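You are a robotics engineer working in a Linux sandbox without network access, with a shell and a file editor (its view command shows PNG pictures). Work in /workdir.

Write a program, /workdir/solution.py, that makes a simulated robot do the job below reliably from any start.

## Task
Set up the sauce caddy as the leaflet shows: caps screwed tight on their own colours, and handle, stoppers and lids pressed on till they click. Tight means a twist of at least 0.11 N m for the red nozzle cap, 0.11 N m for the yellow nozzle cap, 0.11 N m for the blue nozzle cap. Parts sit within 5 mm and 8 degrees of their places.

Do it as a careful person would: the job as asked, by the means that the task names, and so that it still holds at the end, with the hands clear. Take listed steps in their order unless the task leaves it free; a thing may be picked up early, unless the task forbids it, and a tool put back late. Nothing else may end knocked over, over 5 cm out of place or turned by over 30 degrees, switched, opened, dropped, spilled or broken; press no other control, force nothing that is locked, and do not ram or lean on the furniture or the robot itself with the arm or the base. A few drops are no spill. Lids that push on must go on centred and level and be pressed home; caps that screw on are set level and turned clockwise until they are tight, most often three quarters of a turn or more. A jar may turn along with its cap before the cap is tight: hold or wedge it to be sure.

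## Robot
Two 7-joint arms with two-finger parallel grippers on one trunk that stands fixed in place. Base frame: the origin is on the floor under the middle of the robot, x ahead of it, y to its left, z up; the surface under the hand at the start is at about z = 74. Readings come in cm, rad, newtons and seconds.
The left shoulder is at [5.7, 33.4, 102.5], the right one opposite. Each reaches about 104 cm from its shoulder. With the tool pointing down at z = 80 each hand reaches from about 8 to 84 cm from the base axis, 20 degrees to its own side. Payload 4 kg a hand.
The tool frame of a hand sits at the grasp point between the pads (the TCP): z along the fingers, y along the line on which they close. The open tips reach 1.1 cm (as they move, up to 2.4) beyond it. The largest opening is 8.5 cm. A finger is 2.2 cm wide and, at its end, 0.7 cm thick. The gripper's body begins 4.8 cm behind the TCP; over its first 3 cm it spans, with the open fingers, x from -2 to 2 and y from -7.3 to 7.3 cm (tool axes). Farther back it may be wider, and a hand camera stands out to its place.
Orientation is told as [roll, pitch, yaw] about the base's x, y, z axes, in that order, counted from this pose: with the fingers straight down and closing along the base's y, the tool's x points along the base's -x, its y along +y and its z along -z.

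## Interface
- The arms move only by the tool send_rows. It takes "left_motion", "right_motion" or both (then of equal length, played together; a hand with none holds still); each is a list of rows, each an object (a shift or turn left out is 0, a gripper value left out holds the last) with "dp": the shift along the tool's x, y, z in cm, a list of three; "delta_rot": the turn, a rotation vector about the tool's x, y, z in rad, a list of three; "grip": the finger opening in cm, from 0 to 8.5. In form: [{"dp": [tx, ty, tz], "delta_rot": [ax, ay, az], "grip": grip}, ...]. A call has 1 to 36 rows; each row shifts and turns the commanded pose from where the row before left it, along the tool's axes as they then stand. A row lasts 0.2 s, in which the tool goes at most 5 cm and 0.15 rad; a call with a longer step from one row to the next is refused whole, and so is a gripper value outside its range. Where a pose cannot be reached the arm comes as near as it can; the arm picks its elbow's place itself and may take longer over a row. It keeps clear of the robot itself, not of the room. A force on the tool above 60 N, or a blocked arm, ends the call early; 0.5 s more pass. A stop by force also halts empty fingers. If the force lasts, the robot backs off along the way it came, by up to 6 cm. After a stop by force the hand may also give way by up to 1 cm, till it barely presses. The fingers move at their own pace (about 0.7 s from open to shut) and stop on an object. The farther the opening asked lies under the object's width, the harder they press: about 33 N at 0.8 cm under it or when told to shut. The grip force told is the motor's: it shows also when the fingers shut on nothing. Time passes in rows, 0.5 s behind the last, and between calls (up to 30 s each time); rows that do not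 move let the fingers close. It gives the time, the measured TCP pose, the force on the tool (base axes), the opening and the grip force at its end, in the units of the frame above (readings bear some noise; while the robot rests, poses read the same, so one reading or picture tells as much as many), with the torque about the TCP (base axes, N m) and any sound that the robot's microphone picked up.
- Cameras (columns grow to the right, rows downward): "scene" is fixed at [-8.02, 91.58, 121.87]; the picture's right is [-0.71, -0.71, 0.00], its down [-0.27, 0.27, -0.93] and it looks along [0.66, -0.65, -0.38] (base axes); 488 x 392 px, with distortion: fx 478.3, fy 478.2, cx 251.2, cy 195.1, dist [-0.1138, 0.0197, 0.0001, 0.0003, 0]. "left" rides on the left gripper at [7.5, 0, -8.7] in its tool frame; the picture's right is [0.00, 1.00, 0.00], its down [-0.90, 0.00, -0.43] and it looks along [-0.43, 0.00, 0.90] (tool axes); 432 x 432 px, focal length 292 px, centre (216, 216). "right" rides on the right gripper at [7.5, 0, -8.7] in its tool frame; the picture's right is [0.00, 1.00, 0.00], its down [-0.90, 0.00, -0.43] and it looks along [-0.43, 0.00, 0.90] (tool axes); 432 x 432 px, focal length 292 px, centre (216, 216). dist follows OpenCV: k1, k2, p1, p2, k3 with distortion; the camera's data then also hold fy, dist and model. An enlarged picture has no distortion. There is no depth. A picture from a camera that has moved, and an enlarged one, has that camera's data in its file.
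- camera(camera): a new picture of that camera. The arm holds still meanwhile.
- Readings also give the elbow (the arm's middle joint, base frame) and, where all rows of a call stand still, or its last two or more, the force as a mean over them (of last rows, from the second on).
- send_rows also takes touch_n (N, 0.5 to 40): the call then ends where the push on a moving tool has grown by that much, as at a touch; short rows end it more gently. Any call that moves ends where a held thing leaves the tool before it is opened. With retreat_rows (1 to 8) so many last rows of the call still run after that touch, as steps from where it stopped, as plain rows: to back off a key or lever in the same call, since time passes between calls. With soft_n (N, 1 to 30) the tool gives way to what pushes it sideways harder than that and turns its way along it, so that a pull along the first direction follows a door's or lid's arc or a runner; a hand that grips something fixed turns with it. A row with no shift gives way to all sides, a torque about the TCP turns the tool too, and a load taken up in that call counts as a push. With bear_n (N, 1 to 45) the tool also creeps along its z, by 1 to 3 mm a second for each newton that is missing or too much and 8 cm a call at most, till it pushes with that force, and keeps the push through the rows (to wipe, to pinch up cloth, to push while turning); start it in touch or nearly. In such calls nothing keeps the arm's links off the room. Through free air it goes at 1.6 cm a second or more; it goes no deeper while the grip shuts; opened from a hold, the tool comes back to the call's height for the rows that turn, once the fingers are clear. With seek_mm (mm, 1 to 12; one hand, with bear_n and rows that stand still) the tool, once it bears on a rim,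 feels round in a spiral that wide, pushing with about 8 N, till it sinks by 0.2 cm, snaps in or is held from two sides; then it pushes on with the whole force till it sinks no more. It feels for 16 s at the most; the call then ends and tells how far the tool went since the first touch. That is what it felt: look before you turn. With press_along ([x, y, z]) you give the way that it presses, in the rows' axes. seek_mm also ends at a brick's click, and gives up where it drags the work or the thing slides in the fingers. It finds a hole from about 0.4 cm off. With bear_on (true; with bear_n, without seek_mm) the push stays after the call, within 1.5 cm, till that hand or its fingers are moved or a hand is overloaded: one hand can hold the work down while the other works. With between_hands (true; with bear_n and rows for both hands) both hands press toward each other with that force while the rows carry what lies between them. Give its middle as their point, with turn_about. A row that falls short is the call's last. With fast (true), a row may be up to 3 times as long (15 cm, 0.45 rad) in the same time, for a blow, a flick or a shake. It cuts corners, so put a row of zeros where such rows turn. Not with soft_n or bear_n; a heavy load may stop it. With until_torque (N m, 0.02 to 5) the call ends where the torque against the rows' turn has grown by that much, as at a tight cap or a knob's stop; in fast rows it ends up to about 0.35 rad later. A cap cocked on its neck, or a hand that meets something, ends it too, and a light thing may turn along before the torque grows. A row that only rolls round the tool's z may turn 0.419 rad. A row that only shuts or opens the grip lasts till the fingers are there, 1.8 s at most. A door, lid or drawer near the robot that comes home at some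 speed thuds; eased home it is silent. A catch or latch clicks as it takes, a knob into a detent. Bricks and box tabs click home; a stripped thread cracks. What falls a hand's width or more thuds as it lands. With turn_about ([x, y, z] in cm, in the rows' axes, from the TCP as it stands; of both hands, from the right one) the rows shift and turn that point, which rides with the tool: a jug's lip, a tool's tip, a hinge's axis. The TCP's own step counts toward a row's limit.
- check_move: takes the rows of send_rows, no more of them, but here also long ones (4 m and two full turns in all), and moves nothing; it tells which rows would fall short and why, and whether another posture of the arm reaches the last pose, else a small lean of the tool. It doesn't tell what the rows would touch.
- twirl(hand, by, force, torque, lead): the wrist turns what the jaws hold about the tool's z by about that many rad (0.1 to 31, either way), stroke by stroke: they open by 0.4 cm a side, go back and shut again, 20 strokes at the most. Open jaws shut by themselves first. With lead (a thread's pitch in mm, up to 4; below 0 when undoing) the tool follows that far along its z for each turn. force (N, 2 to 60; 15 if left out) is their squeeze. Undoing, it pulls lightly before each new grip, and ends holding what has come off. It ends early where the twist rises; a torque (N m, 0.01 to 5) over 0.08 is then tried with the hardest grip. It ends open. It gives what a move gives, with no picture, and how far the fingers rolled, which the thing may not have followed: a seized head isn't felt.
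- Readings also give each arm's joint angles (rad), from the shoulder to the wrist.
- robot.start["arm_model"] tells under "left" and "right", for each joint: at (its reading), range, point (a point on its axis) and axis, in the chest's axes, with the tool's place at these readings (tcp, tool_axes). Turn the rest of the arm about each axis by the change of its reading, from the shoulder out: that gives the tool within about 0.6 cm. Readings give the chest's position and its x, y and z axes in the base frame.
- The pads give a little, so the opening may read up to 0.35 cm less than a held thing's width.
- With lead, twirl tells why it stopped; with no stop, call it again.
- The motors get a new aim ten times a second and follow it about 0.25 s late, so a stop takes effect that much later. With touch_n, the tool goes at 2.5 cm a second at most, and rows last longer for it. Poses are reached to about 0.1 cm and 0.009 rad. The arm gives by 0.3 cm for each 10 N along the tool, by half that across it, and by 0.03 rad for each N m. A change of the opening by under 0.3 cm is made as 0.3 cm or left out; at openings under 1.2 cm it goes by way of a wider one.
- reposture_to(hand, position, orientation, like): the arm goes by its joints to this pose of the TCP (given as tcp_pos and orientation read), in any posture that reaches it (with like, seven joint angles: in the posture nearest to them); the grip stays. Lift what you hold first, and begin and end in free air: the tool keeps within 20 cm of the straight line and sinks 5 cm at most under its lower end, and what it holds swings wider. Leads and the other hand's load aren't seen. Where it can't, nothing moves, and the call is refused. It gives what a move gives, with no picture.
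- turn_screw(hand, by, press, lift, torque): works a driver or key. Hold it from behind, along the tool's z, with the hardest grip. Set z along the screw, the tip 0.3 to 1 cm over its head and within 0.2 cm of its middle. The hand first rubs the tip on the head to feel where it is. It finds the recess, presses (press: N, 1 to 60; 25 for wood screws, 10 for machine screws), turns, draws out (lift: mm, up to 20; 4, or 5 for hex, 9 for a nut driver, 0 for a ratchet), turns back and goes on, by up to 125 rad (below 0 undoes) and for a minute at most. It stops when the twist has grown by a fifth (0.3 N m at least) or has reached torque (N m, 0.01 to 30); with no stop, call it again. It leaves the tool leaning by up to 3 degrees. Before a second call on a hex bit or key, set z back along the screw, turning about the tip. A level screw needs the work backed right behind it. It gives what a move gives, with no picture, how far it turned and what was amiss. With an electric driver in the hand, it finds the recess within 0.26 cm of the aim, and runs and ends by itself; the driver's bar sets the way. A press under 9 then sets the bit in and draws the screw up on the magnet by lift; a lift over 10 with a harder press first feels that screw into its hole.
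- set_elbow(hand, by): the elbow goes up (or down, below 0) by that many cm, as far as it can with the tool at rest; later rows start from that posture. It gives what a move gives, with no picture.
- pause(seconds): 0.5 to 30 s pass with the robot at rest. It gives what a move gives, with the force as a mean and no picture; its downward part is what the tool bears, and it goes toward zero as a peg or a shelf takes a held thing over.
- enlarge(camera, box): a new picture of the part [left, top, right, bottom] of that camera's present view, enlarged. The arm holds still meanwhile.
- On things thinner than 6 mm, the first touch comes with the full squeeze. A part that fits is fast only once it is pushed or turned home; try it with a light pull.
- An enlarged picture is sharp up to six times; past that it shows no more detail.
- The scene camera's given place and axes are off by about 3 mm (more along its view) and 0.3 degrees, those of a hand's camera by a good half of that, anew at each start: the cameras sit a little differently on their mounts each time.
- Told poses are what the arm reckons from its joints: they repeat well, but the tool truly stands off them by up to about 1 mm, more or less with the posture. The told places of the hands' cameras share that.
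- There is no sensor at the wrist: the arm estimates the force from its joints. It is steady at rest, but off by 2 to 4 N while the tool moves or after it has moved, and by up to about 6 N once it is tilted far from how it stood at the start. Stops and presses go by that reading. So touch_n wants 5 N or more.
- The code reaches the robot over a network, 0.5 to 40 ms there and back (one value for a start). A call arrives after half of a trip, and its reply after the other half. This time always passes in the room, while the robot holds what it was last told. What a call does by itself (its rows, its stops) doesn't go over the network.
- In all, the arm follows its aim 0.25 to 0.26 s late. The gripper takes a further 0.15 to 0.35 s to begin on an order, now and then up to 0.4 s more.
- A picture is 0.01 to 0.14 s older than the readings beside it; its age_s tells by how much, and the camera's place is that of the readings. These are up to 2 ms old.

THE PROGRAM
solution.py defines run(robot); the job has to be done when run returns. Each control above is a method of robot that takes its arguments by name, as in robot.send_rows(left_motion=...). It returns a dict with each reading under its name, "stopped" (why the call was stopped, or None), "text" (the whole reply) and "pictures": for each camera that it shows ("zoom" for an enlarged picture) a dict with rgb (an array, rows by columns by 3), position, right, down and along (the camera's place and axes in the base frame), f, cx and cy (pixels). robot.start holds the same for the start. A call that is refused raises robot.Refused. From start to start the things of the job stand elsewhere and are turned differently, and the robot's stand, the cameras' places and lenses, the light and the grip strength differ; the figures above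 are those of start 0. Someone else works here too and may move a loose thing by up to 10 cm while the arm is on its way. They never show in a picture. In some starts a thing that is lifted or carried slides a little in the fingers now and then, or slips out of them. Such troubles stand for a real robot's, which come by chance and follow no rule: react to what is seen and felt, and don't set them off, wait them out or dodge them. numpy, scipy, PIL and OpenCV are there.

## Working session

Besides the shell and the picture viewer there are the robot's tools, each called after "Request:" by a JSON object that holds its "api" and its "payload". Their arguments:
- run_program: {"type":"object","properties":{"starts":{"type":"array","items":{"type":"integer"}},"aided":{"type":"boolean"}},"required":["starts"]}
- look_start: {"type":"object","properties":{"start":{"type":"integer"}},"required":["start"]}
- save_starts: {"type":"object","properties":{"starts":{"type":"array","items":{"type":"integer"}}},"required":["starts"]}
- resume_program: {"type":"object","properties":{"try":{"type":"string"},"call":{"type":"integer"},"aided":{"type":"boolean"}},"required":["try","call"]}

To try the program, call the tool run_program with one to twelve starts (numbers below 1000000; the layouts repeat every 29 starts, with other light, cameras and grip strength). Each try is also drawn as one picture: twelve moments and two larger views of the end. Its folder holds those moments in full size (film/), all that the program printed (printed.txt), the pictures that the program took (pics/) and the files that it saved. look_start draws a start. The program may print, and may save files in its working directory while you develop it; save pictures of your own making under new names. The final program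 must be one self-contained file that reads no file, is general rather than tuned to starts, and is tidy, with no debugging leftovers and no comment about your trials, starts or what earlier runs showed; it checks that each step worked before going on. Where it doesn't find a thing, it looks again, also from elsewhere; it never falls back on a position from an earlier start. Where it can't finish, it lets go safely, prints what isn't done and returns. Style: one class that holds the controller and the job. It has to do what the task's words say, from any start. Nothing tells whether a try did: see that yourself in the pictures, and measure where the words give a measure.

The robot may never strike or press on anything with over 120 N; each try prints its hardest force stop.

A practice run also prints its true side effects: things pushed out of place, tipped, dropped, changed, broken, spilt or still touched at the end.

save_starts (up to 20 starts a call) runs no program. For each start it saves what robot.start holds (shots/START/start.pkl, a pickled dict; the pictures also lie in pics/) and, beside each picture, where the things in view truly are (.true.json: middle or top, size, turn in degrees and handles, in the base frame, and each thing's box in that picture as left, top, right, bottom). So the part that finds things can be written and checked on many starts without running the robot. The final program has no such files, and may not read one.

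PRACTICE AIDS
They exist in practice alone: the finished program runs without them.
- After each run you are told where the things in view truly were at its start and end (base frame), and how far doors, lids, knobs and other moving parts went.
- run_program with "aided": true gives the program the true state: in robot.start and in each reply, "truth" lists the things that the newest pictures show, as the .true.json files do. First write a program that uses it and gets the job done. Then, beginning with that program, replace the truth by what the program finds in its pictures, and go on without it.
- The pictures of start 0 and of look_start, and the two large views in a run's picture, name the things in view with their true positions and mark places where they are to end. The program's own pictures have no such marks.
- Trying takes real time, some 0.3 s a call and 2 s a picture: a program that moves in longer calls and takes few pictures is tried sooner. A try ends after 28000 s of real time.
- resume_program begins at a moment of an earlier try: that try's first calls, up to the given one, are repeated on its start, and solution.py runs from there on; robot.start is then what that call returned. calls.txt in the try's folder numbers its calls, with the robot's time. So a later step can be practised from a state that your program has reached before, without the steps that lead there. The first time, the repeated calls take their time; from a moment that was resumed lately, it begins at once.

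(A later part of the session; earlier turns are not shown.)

```bash
cd /workdir && python3 dev/rep.py runs/023_start73 | cut -c1-200 | grep -n -i "lid" | head -70
```

```text
39:1086 [green lid] DROP green lid h12.4 tilt0.01
40:1091 [green lid] #1091 send_ r n1  t1686 [37.68 -35.11 92.28|t17 y178] w6.61 F[-0.1, 3.1, -2.5] e141 heard: thud
41:1092 [green lid] ! bring RuntimeError('TEST')
42:1092 [green lid] > recover False @2387s
43:1095 [green lid] > relocate green lid False @2389s
44:1109 [green lid] = refit green lid True m1.00 [37.79 -42.13 74.80|t0 y-175] err -0.01,-0.03,-0.00 t0/180
45:1120 [green lid] = refit_load green lid True m0.94 [56.05 -10.82 90.18|t1 y-37] err 0.04,-0.02,0.08 t1/180 [0.18 -0.00 2.49|t9 y-10]
46:1123 [green lid] = refit_load green lid True m0.84 [55.88 -10.69 82.90|t0 y-37] err -0.02,0.00,0.10 t0/179 [0.19 -0.00 2.46|t9 y-10]
47:1129 [green lid] = refit_load green lid True m0.77 [55.93 -10.59 82.84|t0 y-37] err 0.03,0.02,0.14 t0/180 [0.22 0.00 2.46|t9 y-10]
48:1132 [green lid] #1132 send_ r n5 {'bear_n': 10, 'seek_mm': 4} t1753 [55.89 -10.41 84.57|t9 y-47] w5.05 F[-0.2, -0.8, 8.1] e132 the right tool went since the first touch: [0.02, 0.03, 0.0]
49:1136 [green lid] = refit_load green lid True m0.84 [55.92 -10.49 82.80|t0 y-37] err 0.02,0.01,0.10 t0/180 [0.21 0.00 2.44|t9 y-10]
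50:1140 [green lid] #1140 send_ r n5 {'bear_n': 10, 'seek_mm': 4} t1775 [55.94 -10.50 84.58|t9 y-47] w5.05 F[0.7, 0.7, 8.9] e132 the right tool went since the first touch: [0.05, 0.06, 0.0]
51:1144 [green lid] = refit_load green lid True m0.88 [56.06 -10.82 82.80|t0 y-37] err 0.05,-0.02,0.10 t0/180 [0.20 0.01 2.45|t9 y-10]
52:1148 [green lid] #1148 send_ r n5 {'bear_n': 10, 'seek_mm': 4} t1797 [55.97 -10.30 84.58|t9 y-47] w5.05 F[-1.1, 2.1, 8.6] e132 the right tool went since the first touch: [0.08, 0.03, 0.0]
53:1149 [green lid] ! place RuntimeError('the green lid does not go into its place')
54:1149 [green lid] ! bring RuntimeError('the green lid does not go into its place')
55:1149 [green lid] > recover False @2625s
56:1149 [green lid] > put_down right False @2625s
57:1152 [green lid] = refit_load green lid True m0.91 [37.58 -41.98 76.97|t0 y165] err -0.01,0.02,0.07 t0/180 [0.15 -0.00 2.49|t9 y-10]
58:1160 [green lid] = refit green lid True m1.00 [37.78 -42.21 74.80|t0 y-99] err -0.02,-0.01,0.00 t0/180
59:1160 [green lid] > relocate green lid True @2644s
60:1222 [green lid] = refit green lid True m1.00 [37.78 -42.18 74.80|t0 y-65] err -0.02,0.02,0.00 t0/180
61:1230 [green lid] = refit_load green lid True m0.93 [56.14 -10.45 90.23|t0 y103] err 0.04,-0.04,0.13 t0/179 [0.16 0.02 2.52|t9 y-160]
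62:1233 [green lid] = refit_load green lid True m0.83 [56.35 -10.77 82.86|t0 y103] err 0.06,0.03,0.16 t0/179 [0.17 -0.01 2.50|t9 y-160]
63:1238 [green lid] = refit_load green lid True m0.81 [56.38 -10.75 82.88|t0 y103] err -0.01,0.04,0.08 t0/179 [0.17 0.02 2.49|t9 y-160]
64:1242 [green lid] #1242 send_ r n5 {'bear_n': 10, 'seek_mm': 4} t1955 [56.30 -10.38 84.58|t9 y-57] w5.05 F[-1.0, 0.7, 9.1] e132 the right tool went since the first touch: [-0.02, 0.03, -0.01]
65:1246 [green lid] = refit_load green lid True m0.77 [56.29 -10.51 82.73|t0 y103] err -0.02,-0.00,0.13 t0/180 [0.19 0.00 2.48|t9 y-160]
66:1250 [green lid] #1250 send_ r n5 {'bear_n': 10, 'seek_mm': 4} t1978 [56.14 -10.47 84.58|t9 y-57] w5.05 F[-0.1, 0.9, 7.5] e132 the right tool went since the first touch: [0.05, 0.07, 0.0]
67:1254 [green lid] = refit_load green lid True m0.79 [56.19 -10.76 82.71|t0 y103] err -0.01,0.04,0.11 t0/179 [0.18 0.01 2.49|t9 y-160]
68:1258 [green lid] #1258 send_ r n5 {'bear_n': 10, 'seek_mm': 4} t2000 [56.15 -10.33 84.60|t9 y-57] w5.05 F[-0.8, 1.6, 7.6] e132 the right tool went since the first touch: [0.04, 0.12, 0.0]
69:1259 [green lid] ! place RuntimeError('the green lid does not go into its place')
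70:1259 [green lid] ! bring RuntimeError('the green lid does not go into its place')
71:1259 [green lid] > recover False @2979s
72:1259 [green lid] > put_down right False @2979s
73:1262 [green lid] = refit_load green lid True m0.85 [37.70 -42.14 77.01|t0 y-15] err 0.00,-0.04,0.11 t0/180 [0.15 0.01 2.52|t9 y-160]
74:1270 [green lid] = refit green lid True m1.00 [37.74 -42.17 74.80|t0 y-85] err -0.06,-0.07,-0.00 t0/180
75:1270 [green lid] > relocate green lid True @3001s
76:1332 [green lid] = refit green lid True m1.00 [37.74 -42.23 74.80|t0 y-58] err -0.06,-0.13,0.00 t0/180
77:1340 [green lid] = refit_load green lid True m0.94 [56.19 -10.58 88.68|t0 y13] err 0.08,-0.07,0.08 t0/179 [0.40 -0.01 2.59|t20 y-59]
78:1343 [green lid] = refit_load green lid True m0.93 [56.21 -10.71 82.93|t0 y13] err 0.01,-0.01,0.13 t0/179 [0.44 0.00 2.58|t19 y-59]
79:1349 [green lid] = refit_load green lid True m0.87 [56.25 -10.68 82.88|t0 y13] err 0.05,0.03,0.08 t0/179 [0.45 -0.00 2.57|t19 y-59]
80:1352 [green lid] #1352 send_ r n5 {'bear_n': 10, 'seek_mm': 4} t2154 [56.00 -10.22 84.70|t20 y-47] w5.02 F[-1.0, 2.0, 7.9] e133 the right tool went since the first touch: [0.03, 0.06, 0.0]
81:1356 [green lid] = refit_load green lid True m0.92 [56.28 -10.56 82.74|t0 y13] err -0.02,0.03,0.14 t0/179 [0.43 0.02 2.57|t19 y-59]
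82:1360 [green lid] #1360 send_ r n5 {'bear_n': 10, 'seek_mm': 4} t2176 [55.72 -10.37 84.69|t20 y-48] w5.02 F[-1.0, 0.0, 9.3] e133 the right tool went since the first touch: [0.05, 0.03, -0.01]
83:1364 [green lid] = refit_load green lid True m0.92 [55.94 -10.79 82.74|t0 y13] err 0.04,0.01,0.14 t0/179 [0.45 0.01 2.56|t19 y-59]
84:1369 [green lid] #1369 send_ r n5 {'bear_n': 10, 'seek_mm': 4} t2199 [55.91 -10.41 84.68|t20 y-47] w5.02 F[1.9, 0.2, 9.0] e133 the right tool went since the first touch: [0.04, 0.0, -0.02]
85:1370 [green lid] ! place RuntimeError('the green lid does not go into its place')
86:1370 [green lid] ! bring RuntimeError('the green lid does not go into its place')
87:1370 [green lid] > recover False @3350s
88:1370 [green lid] > put_down right False @3350s
89:1373 [green lid] = refit_load green lid True m0.99 [37.63 -42.23 76.82|t1 y-78] err 0.02,-0.03,0.02 t1/179 [0.40 -0.00 2.62|t20 y-59]
90:1381 [green lid] = refit green lid True m1.00 [37.72 -42.20 74.80|t0 y-133] err 0.02,-0.00,-0.00 t0/180
91:1381 [green lid] > relocate green lid True @3376s
92:1439 [green lid] = next_move {hand=right width=5.04 opening=6.74 tilt=0.00 tool=[37.75 -42.18 77.21|t0 y-103] local=[-0.00 0.00 2.41|t0 y0] cost=3.59 goal=[56.17 -10.68 80.96|t0 y-57]} 1.1s
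93:1443 [green lid] = refit green lid True m1.00 [37.78 -42.19 74.80|t0 y-63] err 0.08,0.01,0.00 t0/180
94:1451 [green lid] = refit_load green lid True m0.90 [56.15 -10.69 88.89|t0 y-7] err 0.05,0.01,0.09 t0/179 [0.06 0.02 2.26|t0 y-40]
95:1454 [green lid] = refit_load green lid True m0.70 [56.33 -10.72 82.83|t0 y-7] err 0.03,-0.02,0.13 t0/179 [0.07 0.00 2.24|t0 y-40]
96:1459 [green lid] = refit_load green lid True m0.68 [56.28 -10.68 82.86|t0 y-7] err -0.03,0.02,0.16 t0/180 [0.08 0.02 2.27|t0 y-40]
97:1462 [green lid] #1462 send_ r n5 {'bear_n': 10, 'seek_mm': 4} t2350 [56.41 -10.66 84.38|t1 y-47] w5.05 F[0.0, 1.4, 8.6] e132 the right tool went since the first touch: [0.05, 0.11, 0.0]
98:1466 [green lid] = refit_load green lid True m0.75 [56.25 -10.78 82.78|t0 y-7] err -0.05,0.02,0.18 t0/180 [0.08 0.01 2.26|t0 y-40]
99:1472 [green lid] #1472 send_ r n5 {'bear_n': 10, 'seek_mm': 4} t2374 [56.46 -10.65 84.39|t0 y-47] w5.05 F[-1.8, 2.7, 6.8] e131 the right tool went since the first touch: [0.1, 0.06, 0.0]
100:1476 [green lid] = refit_load green lid True m0.68 [56.34 -10.74 82.66|t0 y-7] err 0.04,0.07,0.16 t0/180 [0.07 -0.02 2.26|t0 y-40]
101:1480 [green lid] #1480 send_ r n5 {'bear_n': 10, 'seek_mm': 4} t2396 [56.40 -10.76 84.40|t0 y-47] w5.05 F[-0.7, 1.9, 7.1] e132 the right tool went since the first touch: [0.03, 0.08, 0.0]
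102:1481 [green lid] ! place RuntimeError('the green lid does not go into its place')
103:1481 [green lid] ! bring RuntimeError('the green lid does not go into its place')
104:1481 [green lid] > recover False @3671s
105:1481 [green lid] > put_down right False @3671s
106:1484 [green lid] = refit_load green lid True m0.95 [37.71 -42.23 76.93|t0 y-33] err 0.01,-0.03,0.13 t0/180 [0.01 -0.00 2.28|t0 y-40]
107:1493 [green lid] = refit green lid True m1.00 [37.76 -42.11 74.80|t0 y-135] err 0.06,-0.01,0.00 t0/180
108:1493 [pink lid] = next_move {hand=right width=5.04 opening=6.74 tilt=0.17 tool=[46.88 -18.63 77.36|t10 y137] local=[-0.17 0.00 2.57|t10 y0] cost=4.04 goal=[54.75 -22.59 80.95|t0 y-157]} 1.3s
```

```bash
cd /workdir && grep -h -c "leant\|blocked" runs/023_start*/log.txt runs/022_start*/log.txt | tr '\n' ' '; for d in runs/023_start*; do echo $d $(grep -o " e[0-9]* q3" $d/log.txt | sed 's/ e//;s/ q3//' | sort -n | head -1); done; grep -h "leant\|blocked" runs/02[23]_start*/log.txt | cut -c1-260 | head
```

```text
0 0 0 0 0 0 0 0 0 0 0 0 0 0 0 0 0 0 runs/023_start58 113
runs/023_start61 112
runs/023_start63 118
runs/023_start67 116
runs/023_start69 114
runs/023_start73 84
```

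```bash
cd /workdir && cat dev/core.py
```

```text
from functools import lru_cache
from itertools import product
from types import SimpleNamespace as Record

import cv2
import numpy as np
from numpy.linalg import inv as inverse, norm
from scipy.spatial import ConvexHull
from scipy.spatial.transform import Rotation

X, Y, Z = np.eye(3)
TABLE, BOARD, FLOOR = 74.0, 74.8, 0.4
ROW, PITCH = 3.05, 5.9
BOARD_SIZE = 15.5, 42
WORK_AREA = (-20, -58), (36, 60)
SIDE, OTHER = {"left": 1, "right": -1}, {"left": "right", "right": "left"}
UPPER_ARM, FOREARM, WRIST, REACH = 42.08, 31.43, 31.0, 72.8
CRUISE, STANDOFF, HUB = 92.5, 8.0, np.array([42, 22, 111.0])
STATIONS = np.array([(6, 10, 0.25), (-6, 38, 0.25), (-2, 42, 1.6), (-5, 20, 1.6), (-7, 12, 3.2), (8, 36, 2.9)])
SIDE_HOLDS = [(4.96, 3.6, 1.2), (4.96, 3.6, 0.6)]
STOP_COST = 3
LEAD, CAP_HOME, TIGHT = 0.33, 10.62, 0.2
TILTS = [0] + [sign * tilt for tilt in (0.17, 0.35, 0.55, 0.8, 1.05, 1.3, np.pi / 2, 1.8, 2.05) for sign in (1, -1)]


# ---------------------------------------------------------------- poses

def unit(v):
    return v / np.maximum(norm(v, axis=-1, keepdims=True), 1e-9)


def turn(vector):
    return cv2.Rodrigues(np.asarray(vector, float))[0]


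def turn_vector(matrix):
    return Rotation.from_matrix(matrix).as_rotvec()


def pose(position=(0, 0, 0), axes=np.eye(3)):
    T = np.eye(4)
    T[:3, :3], T[:3, 3] = axes, position
    return T


def apply(T, points):
    return np.asarray(points, float) @ T[:3, :3].T + T[:3, 3]


def nudged(T, step):
    """T shifted by step[:3] and turned about its own origin by step[3:]."""
    return pose(T[:3, 3] + step[:3], turn(step[3:]) @ T[:3, :3])


def offset(T, origin):
    """The step that nudges origin to T."""
    return np.r_[T[:3, 3] - origin[:3, 3], turn_vector(T[:3, :3] @ origin[:3, :3].T)]


def raised(T, by):
    return pose(T[:3, 3] + Z * by, T[:3, :3])


def upright(position, yaw=0.0):
    return pose(position, turn(Z * yaw))


def downward(position, yaw):
    """The pose of a hand that points straight down."""
    return pose(position, turn(Z * yaw) * (-1, 1, -1))


def angle(a, b, about):
    return np.arctan2(np.cross(a, b) @ about, a @ b)


def swing(a, b):
    """The rotation vector that takes the direction a to the direction b."""
    about = unit(np.cross(a, b) + 1e-7 * np.roll(a, 1) * (1, -1, 1))
    return about * angle(a, b, about)


def steps(poses, length, arc):
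    """The path through the poses in steps of at most this length and this arc."""
    path = [poses[0]]
    for a, b in zip(poses, poses[1:]):
        step = offset(b, a)
        count = int(max(norm(step[:3]) / length, norm(step[3:]) / arc)) + 1
        path += [nudged(a, step * (i + 1) / count) for i in range(count)]
    return path


def rows(path):
    moves = [inverse(a) @ b for a, b in zip(path, path[1:])]
    return [{"dp": move[:3, 3].tolist(), "delta_rot": turn_vector(move[:3, :3]).tolist()} for move in moves]


# ---------------------------------------------------------------- shapes

def box(x, y, z):
    return np.array([(a, b, c) for a in x for b in y for c in z], float)


def ring(radius, z, count=20):
    angle = np.arange(count) * 2 * np.pi / count
    return np.c_[radius * np.cos(angle), radius * np.sin(angle), np.full(count, z)]


def cloud(pieces, spacing):
    """Points about this far apart all over the surfaces of convex pieces."""
    points = []
    for piece in pieces:
        for triangle in piece[ConvexHull(piece).simplices]:
            sides = norm(triangle - np.roll(triangle, 1, 0), axis=1)
            apex, a, b = np.roll(triangle, -sides.argmin() - 1, 0)
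            down, across = (np.linspace(0, 1, int(1.5 * side / spacing) + 2) for side in (sides.max(), sides.min()))
            points.append((apex + down[:, None, None] * (a - apex + across[:, None] * (b - a))).reshape(-1, 3))
    points = np.vstack([*pieces, *points])
    return points[np.unique((points / spacing).round(), axis=0, return_index=True)[1]]


def solid(pieces):
    """A union of convex pieces, each given by its corners."""
    planes = [np.unique(ConvexHull(p).equations.round(5), axis=0) for p in pieces]
    corners = np.vstack(pieces)
    middle = (corners.min(0) + corners.max(0)) / 2
    return Record(planes=np.vstack(planes), starts=np.cumsum([0] + [len(p) for p in planes[:-1]]), pieces=pieces,
                  corners=corners, middle=middle, bound=norm(corners - middle, axis=1).max(), profile=None)


def lathe(profile, breaks=()):
    """A round shape. Each entry (radius, height, colour) also colours the surface up to the next entry."""
    rz = np.array([p[:2] for p in profile], float)
    cuts = [0, *breaks, len(rz) - 1]
    shape = solid([np.vstack([ring(r, z) for r, z in rz[a:b + 1]]) for a, b in zip(cuts, cuts[1:])])
    shape.profile, shape.colours = rz, np.array([p[2] for p in profile[:-1]])
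    shape.along = unit(np.diff(rz, axis=0))
    return shape


def plate(loops, thickness, colour, pieces):
    """A flat shape whose anticlockwise outline (and clockwise holes) lie in its y-z plane."""
    shape, edges = solid(pieces), []
    for loop in loops:
        points = np.c_[np.zeros(len(loop)), loop]
        for before, a, b in zip(np.roll(points, 1, 0), points, np.roll(points, -1, 0)):
            rim, rim_before = unit(np.cross(b - a, X)), unit(np.cross(a - before, X))
            half = X * thickness / 2
            edges += [(a + half, b + half, rim, X), (a - half, b - half, rim, -X)]
            if np.cross(a - before, b - a)[0] > 0:
                edges.append((a - half, a + half, rim, rim_before))
    samples = []
    for a, b, first, second in edges:
        count = int(norm(b - a) / 0.3 + 0.5)
        samples += [(a + (b - a) * (i + 0.5) / count, unit(b - a), first, second) for i in range(count)]
    shape.edges, shape.colours = np.array(samples).transpose(1, 0, 2), np.array([colour])
    return shape


def mirrored(half):
    return half + [(-y, z) for y, z in half[::-1]]


def distance(shape, T, points):
    """A lower bound of each point's signed distance from the shape."""
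    local = apply(inverse(T), points)
    height = local @ shape.planes[:, :3].T + shape.planes[:, 3]
    return np.maximum.reduceat(height, shape.starts, axis=1).min(1)


def blocked(shape, T, points, eye, grow=0.0):
    """Which of the points the shape, grown by a margin, hides from the eye."""
    back = inverse(T)
    local, source = apply(back, points), apply(back, eye)
    rays = unit(source - local)
    hidden = np.zeros(len(local), bool)
    near = norm(np.cross(shape.middle - local, rays), axis=1) < shape.bound + grow
    if near.any():
        height = local[near] @ shape.planes[:, :3].T + shape.planes[:, 3] - grow
        slope = (source - local[near]) @ shape.planes[:, :3].T
        at = -height / np.where(np.abs(slope) < 1e-9, 1e-9, slope)
        enter = np.maximum.reduceat(np.where(slope < 0, at, 0), shape.starts, axis=1)
        leave = np.minimum.reduceat(np.where(slope >= 0, at, 1), shape.starts, axis=1)
        hidden[near] = (np.maximum(enter, 0) < np.minimum(leave, 1)).any(1)
    return hidden


def outline(shape, T, eye):
    """Points on the shape's contours and colour borders: places, tangents, outward ways and inner colours."""
    e = apply(inverse(T), eye)
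    if shape.profile is None:
        points, tangents, first, second = shape.edges
        keep = (((e - points) * first).sum(1) > 0) != (((e - points) * second).sum(1) > 0)
        found = [(points[keep], tangents[keep], (first + second)[keep], np.repeat(shape.colours, keep.sum()))]
    else:
        found, rz, along = [], shape.profile, shape.along
        normals = along[:, ::-1] * (1, -1)
        for i in range(1, len(rz) - 1):
            radial = ring(1, 0, int(24 + 12 * rz[i, 0]))
            points, tangents = radial * rz[i, 0] + Z * rz[i, 1], radial[:, [1, 0, 2]] * (-1, 1, 0)
            below, above = (radial * n[0] + Z * n[1] for n in normals[i - 1:i + 1])
            low, high = ((e - points) * below).sum(1) > 0, ((e - points) * above).sum(1) > 0
            if normals[i - 1] @ along[i] < -1e-6:
                keep = low != high
                found.append((points[keep], tangents[keep], (below + above)[keep], shape.colours[i - low[keep]]))
            if shape.colours[i - 1] != shape.colours[i]:
                side = i if shape.colours[i - 1] == "white" else i - 1
                outward = (radial * along[side, 0] + Z * along[side, 1]) * (-1 if side == i else 1)
                keep = np.minimum((unit(e - points) * below).sum(1), (unit(e - points) * above).sum(1)) > 0.2
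                found.append((points[keep], tangents[keep], outward[keep], np.repeat(shape.colours[side], keep.sum())))
        for (a, b, n, colour) in zip(rz, rz[1:], normals, shape.colours):
            cosine = (a[0] - n[1] * (e[2] - a[1]) / n[0]) / max(np.hypot(*e[:2]), 1e-6) if abs(n[0]) > 0.05 else 1
            count = int(norm(b - a) / 0.25 + 0.5)
            if abs(cosine) < 1 and count:
                for angle in np.arctan2(e[1], e[0]) + np.arccos(cosine) * np.array([1, -1]):
                    basis = np.array([[np.cos(angle), np.sin(angle), 0], Z])
                    points = (a + (b - a) * (np.arange(count)[:, None] + 0.5) / count) @ basis
                    found.append((points, np.tile(unit(b - a) @ basis, (count, 1)), np.tile(n @ basis, (count, 1)),
                                  np.repeat(colour, count)))
    points, tangents, outward, colours = (np.concatenate(column) for column in zip(*found))
    points = apply(T, points)
    keep = ~blocked(shape, T, points + 0.15 * unit(eye - points), eye, -0.03)
    return points[keep], tangents[keep] @ T[:3, :3].T, outward[keep] @ T[:3, :3].T, colours[keep]


def bottle_shape(body, label):
    return lathe([(0, 0, body), (2.21, 0, body), (2.48, 0.28, body), (2.48, 4.7, label), (2.48, 8.74, body),
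                  (2.3, 9.79, body), (1.46, 10.55, "white"), (1.46, 11.64, "white"), (1.29, 11.9, "white"),
                  (0, 11.9, "")], [6])


def cap_shape(colour):
    return lathe([(r, z, colour) for r, z in [(0, 0), (1.88, 0), (1.88, 1.64), (1.72, 1.84), (0.52, 1.84), (0.4, 2.6),
                                              (0.39, 3.81), (0.27, 4.2), (0, 4.2)]], [4])


def stopper_shape(colour):
    return lathe([(r, z, colour) for r, z in [(0, 0), (0.82, 0), (0.82, 1.73), (0.64, 2.0), (0, 2.0)]])


def jar_shape(colour):
    return lathe([(0, 0, colour), (2.25, 0, colour), (2.44, 0.22, colour), (2.44, 3.6, "white"), (2.44, 5.2, colour),
                  (2.4, 5.45, colour), (2.18, 5.6, colour), (2.18, 6.62, colour), (2.05, 6.8, colour), (0, 6.8, "")], [6])


def lid_shape(colour):
    return lathe([(r, z, colour) for r, z in [(0, 0), (2.52, 0), (2.52, 1.46), (1.5, 1.56), (0, 1.6)]])


def tray_shape(w=6.04, l=9.04, h=4.4, wall=0.25):
    pieces = [box((-w, w), (-l, l), (0, FLOOR))]
    for s in (1, -1):
        pieces += [box((s * w, s * (w - wall)), (-l, l), (0, h)), box((-w, w), (s * l, s * (l - wall)), (0, h))]
    return plate([mirrored([(l, 0), (l, h)])], 2 * w, "teal", pieces)


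SHAKER = lathe([(r, z, "steel") for r, z in [(0, 0), (2.1, 0), (2.28, 0.2), (2.28, 7.81), (1.93, 8.57), (1.19, 8.8),
                                             (0, 8.8)]])
DIVIDER = plate([mirrored([(5.55, 0), (5.7, 0.3), (5.7, 4), (0.57, 4), (0.37, 3.6), (0.37, 2)])], 0.4, "orange",
                [box((-0.2, 0.2), (-5.7, 5.7), (0, 4))])
HANDLE = plate([mirrored([(2.48, 0), (2.68, 0.35), (2.68, 2.05), (3.22, 2.05), (3.22, 0.35), (3.42, 0), (8.55, 0),
                          (8.7, 0.3), (8.7, 4), (6, 4), (4.6, 8), (4.6, 12.4)]), mirrored([(3.6, 10.9), (3.6, 8)])],
               0.6, "black", [box((-0.3, 0.3), (-8.7, 8.7), (0, 4)), box((-0.3, 0.3), (-4.6, 4.6), (10.9, 12.4)),
                              np.vstack([box((-0.3, 0.3), (-6, 6), (4,)), box((-0.3, 0.3), (-4.6, 4.6), (8,))]),
                              box((-0.3, 0.3), (3.6, 4.6), (8, 10.9)), box((-0.3, 0.3), (-4.6, -3.6), (8, 10.9))])
CLIPS = [solid([box((-0.75, 0.75), (s * y - 0.45, s * y + 0.45), (0, 1.4)) for s in (1, -1)]) for y in (4.0, 6.5)]
STAND = solid([np.vstack([box((-1, 0.5), (-21.5, 21.5), (-0.5, 30.5)), box((12,), (-21.5, 21.5), (5,))])])
NEIGHBOURS = solid([box((-20, 8), (-95, -60), (0, 4.5)), box((8, 45), (-95, -58.5), (0, 12))])


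def slab(thickness, width, height, colour):
    return plate([mirrored([(width / 2, 0), (width / 2, height)])], thickness, colour,
                 [box((-thickness / 2, thickness / 2), (-width / 2, width / 2), (0, height))])


def tip_reach(opening):
    """How far the finger tips stand beyond the TCP."""
    return np.sqrt(5.75 ** 2 - (opening / 2 - 0.57) ** 2) - 3.3


@lru_cache(None)
def gripper(opening):
    """The hand in its tool frame: a solid that hides things from its camera, and balls that cover all of it."""
    w, tip = opening / 2, tip_reach(opening)
    knuckle = 6.9 - 0.02 * (opening - 3.8) ** 2
    finger = [box((-1.1, 1.1), (w, w + 0.7), (tip - 3.75, tip)),
              box((-0.75, 0.75), (w + 0.6, w + 1.35), (tip - 4.2, tip - 0.6)),
              np.vstack([box((-1.8, 1.8), (w + 0.2, w + 1.4), (tip - 3.8, tip - 4.8)), box((-2, 2), (0.6, 2.1), (-7.8,))]),
              np.vstack([box((-1.35, 1.35), (w + 1.2,), (tip - 4.1,)), box((-1.35, 1.35), (w + 3.4,), (tip - 4.7, tip - 5.5)),
                         box((-1.0, 1.0), (3.0, knuckle), (-8.3,)), box((-1.0, 1.0), (knuckle + 0.3,), (tip - 9.6,))])]
    pads, links = (pieces + [p * (1, -1, 1) for p in pieces] for pieces in (finger[:2], finger[2:]))
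    links.append(np.vstack([box((-1.6, 1.6), (-2, 2), (-4.8,)), box((-2, 2), (-4.3, 4.3), (-8, -10))]))
    body = [np.vstack([ring(3.8, -9.9), ring(3.8, -14), ring(4.7, -16), ring(4.7, -35)]),
            box((-5.6, -3), (-1.7, 1.7), (-8.2, -12.5)), box((6.8, 9.4), (-1.3, 1.3), (-8.7, -11.3)),
            box((3, 7.8), (-4.5, 4.5), (-13, -16))]
    shape = solid(pads + links)
    shape.whole = solid(pads + links + body)
    shape.balls = np.vstack([np.pad(cloud(pieces, spacing), ((0, 0), (0, 1)), constant_values=radius)
                             for pieces, spacing, radius in ((pads, 0.45, 0), (links, 0.9, 0.15), (body, 1.8, 0.5))])
    return shape


# ---------------------------------------------------------------- pictures

HUES = {"red": (3, 8, 0.42), "orange": (22, 4, 0.42), "tan": (31, 5, 0.35), "yellow": (45, 7, 0.45),
        "green": (118, 26, 0.2), "teal": (183, 16, 0.25), "blue": (219, 10, 0.36), "pink": (345, 11, 0.19)}
MOUNT = pose((7.5, 0, -8.7), turn(-0.4459 * Y) @ np.c_[Y, -X, Z])


def ramp(value, start, end):
    return np.clip((value - start) / (end - start), 0, 1)


def likeness(pixels, colour, depth=1.0):
    """How much each white-balanced pixel looks like the colour, from 0 to 1. A lower depth lets paler shades pass."""
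    hue, saturation, value = np.moveaxis(cv2.cvtColor(pixels, cv2.COLOR_RGB2HSV), -1, 0)
    if colour == "white":
        return ramp(saturation, 0.35, 0.2) * ramp(value, 0.35, 0.5)
    if colour == "steel":
        return ramp(saturation, 0.45, 0.3) * ramp(value, 0.1, 0.2)
    if colour in ("black", "brown"):
        return ramp(value, 0.68, 0.5) * ramp(saturation * value, 0.17, 0.11)
    middle, width, least = HUES[colour] * np.array([1, 1, depth])
    away = np.abs((hue - middle + 180) % 360 - 180)
    return ramp(away, width + 5, width - 2) * ramp(saturation, least - 0.08, least + 0.05) * ramp(value, 0.05, 0.1)


def white_of(rgb):
    """The colour of the bright, neutral surfaces in a picture."""
    pixels = rgb[::4, ::4].reshape(-1, 3).astype(float)
    grey = pixels[np.ptp(pixels, axis=1) <= np.maximum(0.25 * pixels.max(1), 1)]
    return np.maximum(np.median(grey[grey.sum(1) >= np.percentile(grey.sum(1), 60)], axis=0), 1)


def project(view, points):
    local = (np.asarray(points, float) - view.T[:3, 3]) @ view.T[:3, :3]
    return local[..., :2] / np.maximum(local[..., 2:], 1e-3) * view.f + view.centre


def table_seen(view):
    """Where the rays of every fourth pixel meet the table's plane."""
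    pixels = np.dstack(np.meshgrid(*(np.arange(1.5, side, 4) for side in view.size)))
    rays = np.dstack([(pixels - view.centre) / view.f, np.ones(pixels.shape[:2])]) @ view.T[:3, :3].T
    return view.T[:3, 3] + rays * (TABLE - view.T[2, 3]) / np.minimum(rays[..., 2:], -0.01)


def sample(image, at):
    at = at.astype(np.float32)
    return cv2.remap(image, at[..., 0], at[..., 1], cv2.INTER_LINEAR, borderMode=cv2.BORDER_REPLICATE)


def in_sight(view, points, others):
    """Which of the points lie in the picture with neither the fingers nor other things before them."""
    eye, at = view.T[:3, 3], project(view, points)
    keep = ((points - eye) @ view.T[:3, 2] > 2) & (at > 3).all(1) & (at + 4 < view.size).all(1)
    for hand, tool in view.hands:
        keep[keep] = ~blocked(hand, tool, points[keep], eye, 0.08)
    for other, place in others:
        if keep.any():
            keep[keep] = ~blocked(other, place, points[keep] + 0.5 * unit(eye - points[keep]), eye, 0.03)
    return keep


def contrast_of(change):
    return np.sqrt((change ** 2).sum(-1) - 0.2 * change.sum(-1) ** 2)


def likenesses(pixels, colours):
    """The likeness of each row of pixels to its own colour."""
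    like = np.zeros(pixels.shape[:2])
    for colour in set(colours):
        like[colours == colour] = likeness(pixels[colours == colour], colour, 0.6)
    return like


def trust_in(contrast, inside, outside, colours):
    """How much a step in the picture looks like the border of something of these colours."""
    telling = ~np.isin(colours, ("steel", "white"))[:, None]
    return contrast ** 2 / (contrast ** 2 + 0.07 ** 2) * (0.2 + 0.8 * inside) * (1 - 0.7 * outside * telling)


def rough_match(view, shape, T, shifts, others):
    """How well the shape's outline suits the picture at each of the shifts, and how much of it is in sight."""
    points, tangents, outward, colours = outline(shape, T, view.T[:3, 3])
    keep = in_sight(view, points, others) & (np.arange(len(points)) % (len(points) // 50 + 1) == 0)
    if keep.sum() < 8:
        return np.zeros(len(shifts)), 0
    across = unit(np.cross(points - view.T[:3, 3], tangents))[keep]
    across *= np.sign((across * outward[keep]).sum(1, keepdims=True)) * np.clip(0.08 * shape.bound, 0.25, 0.5)
    inner, outer = (sample(view.image, project(view, (points[keep] + s * across)[:, None] + shifts)) for s in (-1, 1))
    colours = colours[keep]
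    trust = trust_in(contrast_of(outer - inner), likenesses(inner, colours), likenesses(outer, colours), colours)
    return trust.sum(0), keep.sum()


def find_edges(view, shape, T, reach, others):
    """Seeks the shape's visible outline in the picture, up to reach cm from where the pose T puts it.

    Returns the points, the gradients of their shifts (pixels per cm), the shifts seen, each one's weight in a fit,
    how well it confirms the pose and its say in that. Points along one edge share their errors, so they share a say.
    """
    eye = view.T[:3, 3]
    points, tangents, outward, colours = outline(shape, T, eye)
    keep = in_sight(view, points, others)
    points, tangents, outward, colours = (column[keep] for column in (points, tangents, outward, colours))
    local, at = apply(inverse(view.T), points), project(view, points)
    if not len(points):
        return Record(points=points, gradient=points, **dict.fromkeys(("shift", "weight", "confirmed", "say"), np.zeros(0)))
    across = np.cross(points - eye, tangents)
    across *= np.sign((across * outward).sum(1, keepdims=True)) + 1e-9
    across /= np.maximum(norm((across @ view.T[:3, :3])[:, :2], axis=1, keepdims=True), 1e-9)
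    normal, scale = (across @ view.T[:3, :3])[:, :2], view.f / local[:, 2]
    span = int(np.clip(reach * np.median(scale), 2.5, 45) + 0.5)
    ticks = np.arange(-span - 4, span + 5)
    line = at[:, None] + ticks[None, :, None] * normal[:, None]
    side = normal[:, None, ::-1] * (1.2, -1.2)
    strip = (sample(view.image, line - side) + sample(view.image, line) + sample(view.image, line + side)) / 3
    inside = likenesses(strip, colours)

    def shifted(values, by):
        return values[:, 3 + by:values.shape[1] - 3 + by]

    contrast = contrast_of(shifted(strip, 1) - shifted(strip, -1) + 0.5 * (shifted(strip, 2) - shifted(strip, -2)))
    before, after = (shifted(inside, -2) + shifted(inside, -3)) / 2, (shifted(inside, 2) + shifted(inside, 3)) / 2
    trust = trust_in(contrast, before, after, colours)[:, 1:-1]
    low, mid, high = contrast[:, :-2], contrast[:, 1:-1], contrast[:, 2:]
    trust = trust * ((mid >= low) & (mid > high))
    best = (trust * np.exp(-0.8 * (ticks[4:-4] / span) ** 2)).argmax(1)
    low, mid, high, trust = (values[np.arange(len(best)), best] for values in (low, mid, high, trust))
    shift = best - span + np.clip(0.5 * (high - low) / np.maximum(2 * mid - low - high, 1e-6), -0.5, 0.5)
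    sector = (np.arctan2(normal[:, 1], normal[:, 0]) * 4 / np.pi).round().astype(int) % 8
    say = np.where(colours == "white", 0.5, 1)
    say = say / (1 + np.bincount(sector, say)[sector] / 4)
    weight = say * trust / (1 + (shift / np.maximum(0.7, reach * scale / 3)) ** 2) / (1 + (0.05 * scale) ** 2)
    confirmed = ramp(trust, 0.1, 0.3) / (1 + (shift / (0.8 + 0.07 * scale)) ** 4)
    return Record(points=points, gradient=across * scale[:, None], shift=shift, weight=weight, confirmed=confirmed, say=say)


def slopes(edges, frame):
    """How the edges' shifts in the picture grow with a step along and about the frame's axes."""
    return np.c_[edges.gradient @ frame[:3, :3], np.cross(edges.points - frame[:3, 3], edges.gradient) @ frame[:3, :3]]
```

```bash
cd /workdir && cat dev/t_round.py; ls runs/023_start73 | head -50; ls runs/023_start73/pics | wc -l; grep -n " e[89][0-9] q3" runs/023_start73/log.txt | cut -c1-220 | head
```

```text
"""replay of look_round views"""
import sys,pickle,glob,time; sys.path.insert(0,'/workdir/dev')
from built import *
from trace_tools import NAMES
import dv
def load(f,opening=8.5):
    r=pickle.load(open(glob.glob('/workdir/runs/'+f)[0],'rb')); c=SauceCaddy(Record(start={})); c.byname={t.name:t for t in(c.board,c.leaflet,c.tray,*c.parts)}
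    for k,v in r['things'].items(): vars(c.byname[k]).update({a:b for a,b in v.items() if a!='holds'})
    views=[]
    for v in r['views']:
        v=Record(**v); v.rgb=(v.image*2.0).clip(0,255).astype(np.uint8); v.image=(v.image/100).astype(np.float32); v.hands=[(gripper(opening),v.hands[0][1]),(gripper(8.5).whole,v.hands[1][1])]; views.append(v)
    return c,c.byname[r['item']],views,r
def crop(v,point,half,size=330,things=()):
    s=size/(2*half); im=dv.draw(v,things,s); u=(project(v,point)*s).astype(int).clip(size//2,im.shape[0]-size//2)
    return im[u[1]-size//2:u[1]+size//2,u[0]-size//2:u[0]+size//2]
calls.txt
film
film.png
fits.pkl
log.txt
pics
printed.txt
round0076.pkl
round0266.pkl
round0324.pkl
round0417.pkl
round0917.pkl
round1017.pkl
round1105.pkl
round1170.pkl
round1280.pkl
round1391.pkl
round1524.pkl
round1567.pkl
round1628.pkl
round1691.pkl
round1804.pkl
round1915.pkl
round2056.pkl
solution.py
state_blue_cap.pkl
state_blue_stopper.pkl
state_chilli_bottle.pkl
state_green_jar.pkl
state_green_lid.pkl
state_handle.pkl
state_left_divider.pkl
state_peanut_bottle.pkl
state_pink_jar.pkl
state_pink_lid.pkl
state_red_cap.pkl
state_red_stopper.pkl
state_right_divider.pkl
state_shaker.pkl
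state_soy_bottle.pkl
state_yellow_cap.pkl
state_yellow_stopper.pkl
views.pkl
zoom0801.pkl
zoom0842.pkl
zoom0885.pkl
zoom0921.pkl
658
238:          #212 send_ r n8  t318 [43.22 -12.73 113.66|t71 y80] w7.49 F[1.5, 2.5, -1.2] e84 q3,5,6,7=[-2.1, 1.1, 0.4, -2.6] 
```

```bash
cd /workdir && sed -n 222,250p runs/023_start73/log.txt | cut -c1-230; cat dev/t_fits.py; cat dev/sheet.py; ls runs/023_start73/pics | sed -n '1,6p'
```

```text
    #198 set_e r n0 {'by': np.float64(3.7624556432720864)} t296 [46.10 5.86 106.07|t71 y80] w4.79 F[1.6, 3.7, -2.1] e124 q3,5,6,7=[-0.5, 1.2, -1.5, -3.0] right hand out of reach, approached as far as the arm can: row 1
    #199 camera
    = refit_load peanut bottle True m0.81 [46.26 6.81 102.35|t10 y60] err -0.07,-0.02,0.01 t10/10 [3.83 0.02 -0.29|t62 y-10]
    > take_over left peanut bottle @423s
      > pick peanut bottle {hand=left width=2.92 opening=4.62 tilt=0.35 tool=[46.23 8.49 115.57|t13 y-130] local=[-3.96 0.00 12.73|t20 y0] cost=1.82 goal=[61.23 -17.42 75.26|t0 y-7]} @424s
        #200 send_ l n1  t298 [30.00 54.01 107.99|t0 y92] w4.64 F[-1.1, 1.1, 0.3] e144 q3,5,6,7=[-1.4, 0.2, 1.4, 2.0] 
        #202 send_ l n27  t304 [44.64 7.63 123.35|t13 y-130] w4.64 F[-1.8, 0.4, -0.8] e141 q3,5,6,7=[-2.5, -0.1, 1.9, -1.3] 
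        #203 camera
          = refit_load peanut bottle True m0.92 [46.30 6.83 102.13|t10 y60] err -0.01,0.04,-0.11 t10/10 [3.99 -0.02 -0.35|t61 y-10]
        = refit peanut bottle True m0.92 [46.30 6.83 102.13|t10 y60] err -0.01,0.04,-0.11 t10/10 
        #205 send_ l n10 {'touch_n': 10} t308 [46.29 8.58 115.29|t12 y-130] w4.64 F[-0.3, -1.1, -0.1] e142 q3,5,6,7=[-2.5, -0.1, 1.6, -1.3] 
        #206 send_ l n1  t310 [46.30 8.58 115.30|t12 y-130] w2.77 F[-0.3, -0.8, 0.0] e142 q3,5,6,7=[-2.5, -0.1, 1.6, -1.3] 
        #207 send_ r n1  t311 [46.11 5.90 106.06|t71 y80] w7.49 F[0.8, 2.0, -1.6] e124 q3,5,6,7=[-0.5, 1.2, -1.5, -3.0] 
        #209 send_ r n7  t313 [44.45 -3.48 102.84|t71 y80] w7.49 F[-0.2, 1.6, 0.0] e122 q3,5,6,7=[-0.4, 1.5, -1.6, -3.0] 
        > reposture right [30.00 -54.00 108.00|t0 y-92] @449s
          #210 CHECK right hand would fall short: row 4, 5, 6, 7, 8, 9, 10 (row 4: joint 7 at its end (1 is at the shoulder); short by 1.2 cm and 0.035 rad; another posture of the arm reaches the last pose)
          #212 send_ r n8  t318 [43.22 -12.73 113.66|t71 y80] w7.49 F[1.5, 2.5, -1.2] e84 q3,5,6,7=[-2.1, 1.1, 0.4, -2.6] 
          #213 set_e r n0 {'by': 40} t323 [43.22 -12.71 113.66|t71 y80] w7.49 F[0.5, 0.7, 1.9] e104 q3,5,6,7=[-1.6, -1.0, 0.4, -0.6] right hand out of reach, approached as far as the arm can: row 1
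          #215 send_ r n6  t325 [41.97 -21.97 110.95|t71 y80] w7.49 F[1.4, 2.9, -1.6] e108 q3,5,6,7=[-1.3, -0.8, 0.8, -0.8] 
          #216 set_e r n0 {'by': np.float64(23.011155160445256)} t328 [41.95 -21.95 110.98|t71 y80] w7.49 F[1.9, 0.8, -0.7] e131 q3,5,6,7=[-0.4, -1.2, 1.7, -0.3] 
          #217 repos r n0  t333 [42.01 -21.96 111.01|t0 y-92] w7.49 F[1.5, 0.5, -2.2] e143 q3,5,6,7=[-1.0, 0.2, 1.5, 1.0] 
        #219 send_ r n17  t337 [29.96 -53.96 108.03|t0 y-92] w7.49 F[1.1, 0.2, -0.4] e144 q3,5,6,7=[-0.5, 0.0, 1.4, 2.2] 
        #220 repos r n0  t340 [30.01 -54.00 108.02|t0 y-92] w7.49 F[0.8, 3.2, -0.9] e144 q3,5,6,7=[-1.4, 0.2, 1.4, 2.0] 
      = pick True 58.2s
      > place left @482s
        #222 send_ l n12  t344 [60.79 -17.32 102.27|t20 y173] w2.89 F[-0.2, -0.6, -1.4] e125 q3,5,6,7=[-2.6, -0.3, 1.5, -0.6] 
        #223 camera
        = refit_load peanut bottle True m0.85 [61.52 -17.45 89.03|t0 y3] err 0.08,0.07,-0.12 t0/0 [-3.91 0.01 12.67|t20 y170]
        = refit tray True m0.62 [58.23 -17.11 74.86|t0 y-7]  
"""replays recorded close views: t_fits.py RUNDIR..."""
import sys,pickle,time,re; sys.path.insert(0,'/workdir/dev')
from built import *
from trace_tools import NAMES
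import dv
def records(d):
    with open(d+'/fits.pkl','rb') as f:
        while True:
            try: r=pickle.load(f)
            except EOFError: return
            r['dir']=d; yield r
C=None
def setup(r):
    global C
    if C is None: C=SauceCaddy(Record(start={})); C.byname={t.name:t for t in(C.board,C.leaflet,C.tray,*C.parts)}
    c=C; c.state=dict(r['state'])
    for k,v in r['things'].items(): vars(c.byname[k]).update({a:b for a,b in v.items() if a!='holds'})
    c.held={h:l and Record(**{**l,'part':c.byname[l['part']]}) for h,l in r['held'].items()}
    rgb=cv2.imdecode(r['png'],1); v=Record(**r['view'],rgb=rgb,image=(rgb/r['white']).astype(np.float32))
    v.hands=[(gripper(round(c.opening(v.hand),1)),v.told@inverse(MOUNT)),c.solid_of(OTHER[v.hand])]
    p=c.held[r['arg']].part if r['kind']=='refit_load' else c.root(c.byname[r['arg']])
    return c,v,p
def true_of(r,p):
    ts=[t for t in r['truth'] if t['name']==NAMES.get(p.name) or ('divider' in p.name and 'divider' in t['name'])]
    return min(ts,key=lambda t:norm(middle_of(p)-t['centre'])) if ts else None
def error(r,p):
    t=true_of(r,p)
    return np.r_[middle_of(p)-t['centre'],np.degrees(tilt_of(p.T))-t['tilt']] if t else np.full(4,np.nan)
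def show(c,v,p,scale=2,crop=None):
    im=cv2.resize(v.rgb,None,fx=scale,fy=scale,interpolation=cv2.INTER_CUBIC); im=(255*(im/255.)**.75).astype(np.uint8); U=[]
    for e in c.edges(p,p.T,[v],0.2):
        for u,k in zip(project(v,e.points),e.confirmed):
            U.append(u); cv2.circle(im,tuple((((u+.5)*scale-.5)*16).astype(int)),20,(255,255,0) if k>.5 else (255,0,255),-1,cv2.LINE_AA,4)
    if crop and U:
        m=((np.min(U,0)+np.max(U,0))/2*scale).astype(int).clip(crop//2,432*scale-crop//2); im=im[m[1]-crop//2:m[1]+crop//2,m[0]-crop//2:m[0]+crop//2]
    return np.ascontiguousarray(im)
def run1(r):
    c,v,p=setup(r); before=error(r,p); ok=c.refit(p,v); return c,v,p,ok,before,error(r,p),c.match(p,p.T,[v])
if __name__=='__main__':
    G={}
    for d in sys.argv[1:]:
        for r in records(d):
            if r['kind']=='refit' and any(l and l['part']==r['arg'] for l in r['held'].values()): continue
            c,v,p,ok,e0,e,m=run1(r); held=any(l and l.part is p for l in c.held.values())
            key=(p.name.split()[-1]+'+'*(len(c.stack(p))-1)*(p is not c.tray),'held' if held else 'seat' if p.mounted or p.T[2,3]>75 else 'rest')
            G.setdefault(key,[]).append((*e,m))
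            if not ok or norm(e[:2])>.22 or abs(e[3])>3.5: print(d[-10:],r['call'],p.name,key[1],ok,'m%.2f'%m,'before',e0.round(2),'after',e.round(2))
    for k,a in sorted(G.items()):
        a=np.array(a); print('%-16s n%3d xy rms %.2f max %.2f z %.2f+-%.2f tilt max %.0f match min %.2f mean %.2f nan %d'%(' '.join(k),len(a),np.sqrt(np.nanmean(a[:,0]**2+a[:,1]**2)),np.nanmax(np.hypot(a[:,0],a[:,1])),np.nanmean(a[:,2]),np.nanstd(a[:,2]),np.nanmax(abs(a[:,3])),np.nanmin(a[:,4]),np.nanmean(a[:,4]),np.isnan(a[:,4]).sum()))
import sys
from PIL import Image
def sheet(files,out,cols=3,scale=1.0):
    ims=[Image.open(f).convert('RGB') for f in files]
    w=int(max(i.width for i in ims)*scale);h=int(max(i.height for i in ims)*scale)
    W=Image.new('RGB',(w*cols,h*((len(ims)+cols-1)//cols)))
    for k,i in enumerate(ims): W.paste(i.resize((int(i.width*scale),int(i.height*scale)),Image.LANCZOS),((k%cols)*w,(k//cols)*h))
    W.save(out)
if __name__=='__main__':
    sheet(sys.argv[4:],sys.argv[1],int(sys.argv[2]),float(sys.argv[3]))
000_left.json
000_left.png
000_right.json
000_right.png
000_scene.json
000_scene.png
```

```bash
cd /workdir && sed -n 196,222p runs/023_start73/log.txt | cut -c1-230; echo; for d in runs/02[23]_start*; do echo $d $(grep -c "q3,5,6,7=\[[^,]*, [^,]*, -" $d/log.txt); done | tr '\n' ' '
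```

```text
    = next_move {hand=right width=4.96 opening=6.66 tilt=2.05 tool=[82.20 7.27 77.75|t34 y-10] local=[3.82 0.00 -0.46|t63 y0] cost=7.50 goal=None} 21.3s
    > pick peanut bottle {hand=right width=4.96 opening=6.66 tilt=2.05 tool=[82.20 7.27 77.75|t34 y-10] local=[3.82 0.00 -0.46|t63 y0] cost=7.50 goal=None} @326s
      #159 send_ r n1  t250 [58.18 -17.03 93.83|t0 y164] w6.73 F[-0.7, 2.3, -2.1] e136 q3,5,6,7=[0.1, -0.1, 1.2, -0.5] 
      #161 send_ r n8  t252 [61.94 -12.82 94.50|t6 y-162] w6.73 F[1.0, 1.4, 1.1] e135 q3,5,6,7=[-0.0, 0.0, 1.1, -0.1] 
      #163 send_ r n8  t254 [66.35 -7.87 94.92|t13 y-123] w6.73 F[-1.0, 1.6, 0.2] e134 q3,5,6,7=[-0.2, 0.2, 1.1, 0.5] 
      #165 send_ r n8  t256 [70.66 -2.97 95.25|t21 y-84] w6.73 F[0.8, 0.9, 0.4] e132 q3,5,6,7=[-0.3, 0.3, 1.0, 1.1] 
      #167 send_ r n8  t258 [75.10 1.97 95.60|t28 y-41] w6.73 F[-0.3, -1.6, 0.8] e129 q3,5,6,7=[-0.4, 0.5, 0.9, 1.7] 
      #169 send_ r n8  t260 [78.23 5.51 88.20|t34 y-10] w6.73 F[0.8, 1.3, -0.9] e124 q3,5,6,7=[-0.5, 0.7, 0.7, 2.0] 
      #171 send_ r n2  t261 [78.16 5.55 84.43|t34 y-10] w6.73 F[0.9, 3.2, 0.3] e122 q3,5,6,7=[-0.4, 0.7, 0.6, 2.0] 
      #172 camera
      = refit peanut bottle True m0.80 [78.61 8.34 76.48|t90 y-11] err -0.04,-0.05,0.18 t90/91 
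      #174 send_ r n9 {'touch_n': 10} t265 [82.07 7.18 77.79|t33 y-10] w6.73 F[-0.6, 1.5, -0.2] e114 q3,5,6,7=[-0.4, 0.7, 0.7, 2.1] 
      #175 send_ r n1  t267 [82.08 7.18 77.87|t33 y-10] w4.79 F[1.2, 1.2, 1.4] e114 q3,5,6,7=[-0.4, 0.7, 0.7, 2.0] 
      #177 send_ r n4 {'touch_n': 14} t269 [82.04 7.20 80.13|t34 y-11] w4.79 F[-0.5, 0.8, -1.9] e116 q3,5,6,7=[-0.4, 0.7, 0.7, 2.0] 
    = pick True 50.9s
    #179 send_ r n8  t272 [80.15 7.09 97.10|t36 y-25] w4.79 F[1.3, 2.6, -1.6] e125 q3,5,6,7=[-0.5, 0.5, 0.9, 1.9] 
    #181 send_ r n8  t274 [75.75 6.85 98.59|t44 y-70] w4.79 F[0.3, 1.3, -2.9] e130 q3,5,6,7=[-0.5, 0.3, 0.5, 1.4] 
    #183 send_ r n8  t276 [71.19 6.77 100.14|t54 y-110] w4.79 F[-0.7, 1.6, -2.4] e133 q3,5,6,7=[-0.6, 0.1, 0.2, 1.0] 
    #185 send_ r n8  t278 [66.65 6.61 101.67|t63 y-128] w4.79 F[1.1, 1.4, -3.1] e130 q3,5,6,7=[-1.0, -0.2, -0.0, 0.8] 
    #186 set_e r n0 {'by': np.float64(5.892125548456494)} t283 [66.64 6.66 101.71|t63 y-128] w4.79 F[-0.7, 1.8, -2.3] e136 q3,5,6,7=[-0.4, 1.3, -0.4, -1.0] 
    #188 send_ r n8  t285 [62.21 6.40 103.27|t73 y-136] w4.79 F[1.7, 0.6, -1.6] e135 q3,5,6,7=[-0.6, 1.1, -0.6, -1.2] 
    #190 send_ r n8  t287 [57.70 6.23 104.76|t83 y-172] w4.79 F[0.7, 2.2, -3.2] e132 q3,5,6,7=[-0.7, 1.0, -0.7, -1.6] 
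    #192 send_ r n8  t289 [53.21 6.16 106.35|t87 y68] w4.79 F[0.7, 3.1, -2.9] e127 q3,5,6,7=[-0.9, 1.1, -0.8, -2.1] 
    #193 set_e r n0 {'by': np.float64(6.697174172287853)} t291 [53.17 6.16 106.31|t87 y68] w4.79 F[1.1, 4.0, -1.8] e133 q3,5,6,7=[-0.4, 1.1, -1.2, -2.3] 
    #195 send_ r n8  t293 [48.75 5.90 107.93|t77 y72] w4.79 F[0.7, 2.6, -5.4] e129 q3,5,6,7=[-0.5, 1.1, -1.4, -2.8] 
    #197 send_ r n6  t295 [46.10 5.90 106.04|t71 y80] w4.79 F[1.6, 2.8, -4.1] e122 q3,5,6,7=[-0.6, 1.2, -1.4, -3.0] 
    #198 set_e r n0 {'by': np.float64(3.7624556432720864)} t296 [46.10 5.86 106.07|t71 y80] w4.79 F[1.6, 3.7, -2.1] e124 q3,5,6,7=[-0.5, 1.2, -1.5, -3.0] right hand out of reach, approached as far as the arm can: row 1

runs/022_start29 0 runs/022_start31 0 runs/022_start32 0 runs/022_start34 0 runs/022_start35 0 runs/022_start36 0 runs/022_start38 0 runs/022_start40 0 runs/022_start41 0 runs/022_start44 0 runs/022_start45 0 runs/022_start48 0 runs/023_start58 0 runs/023_start61 0 runs/023_start63 0 runs/023_start67 0 runs/023_start69 0 runs/023_start73 11 
```

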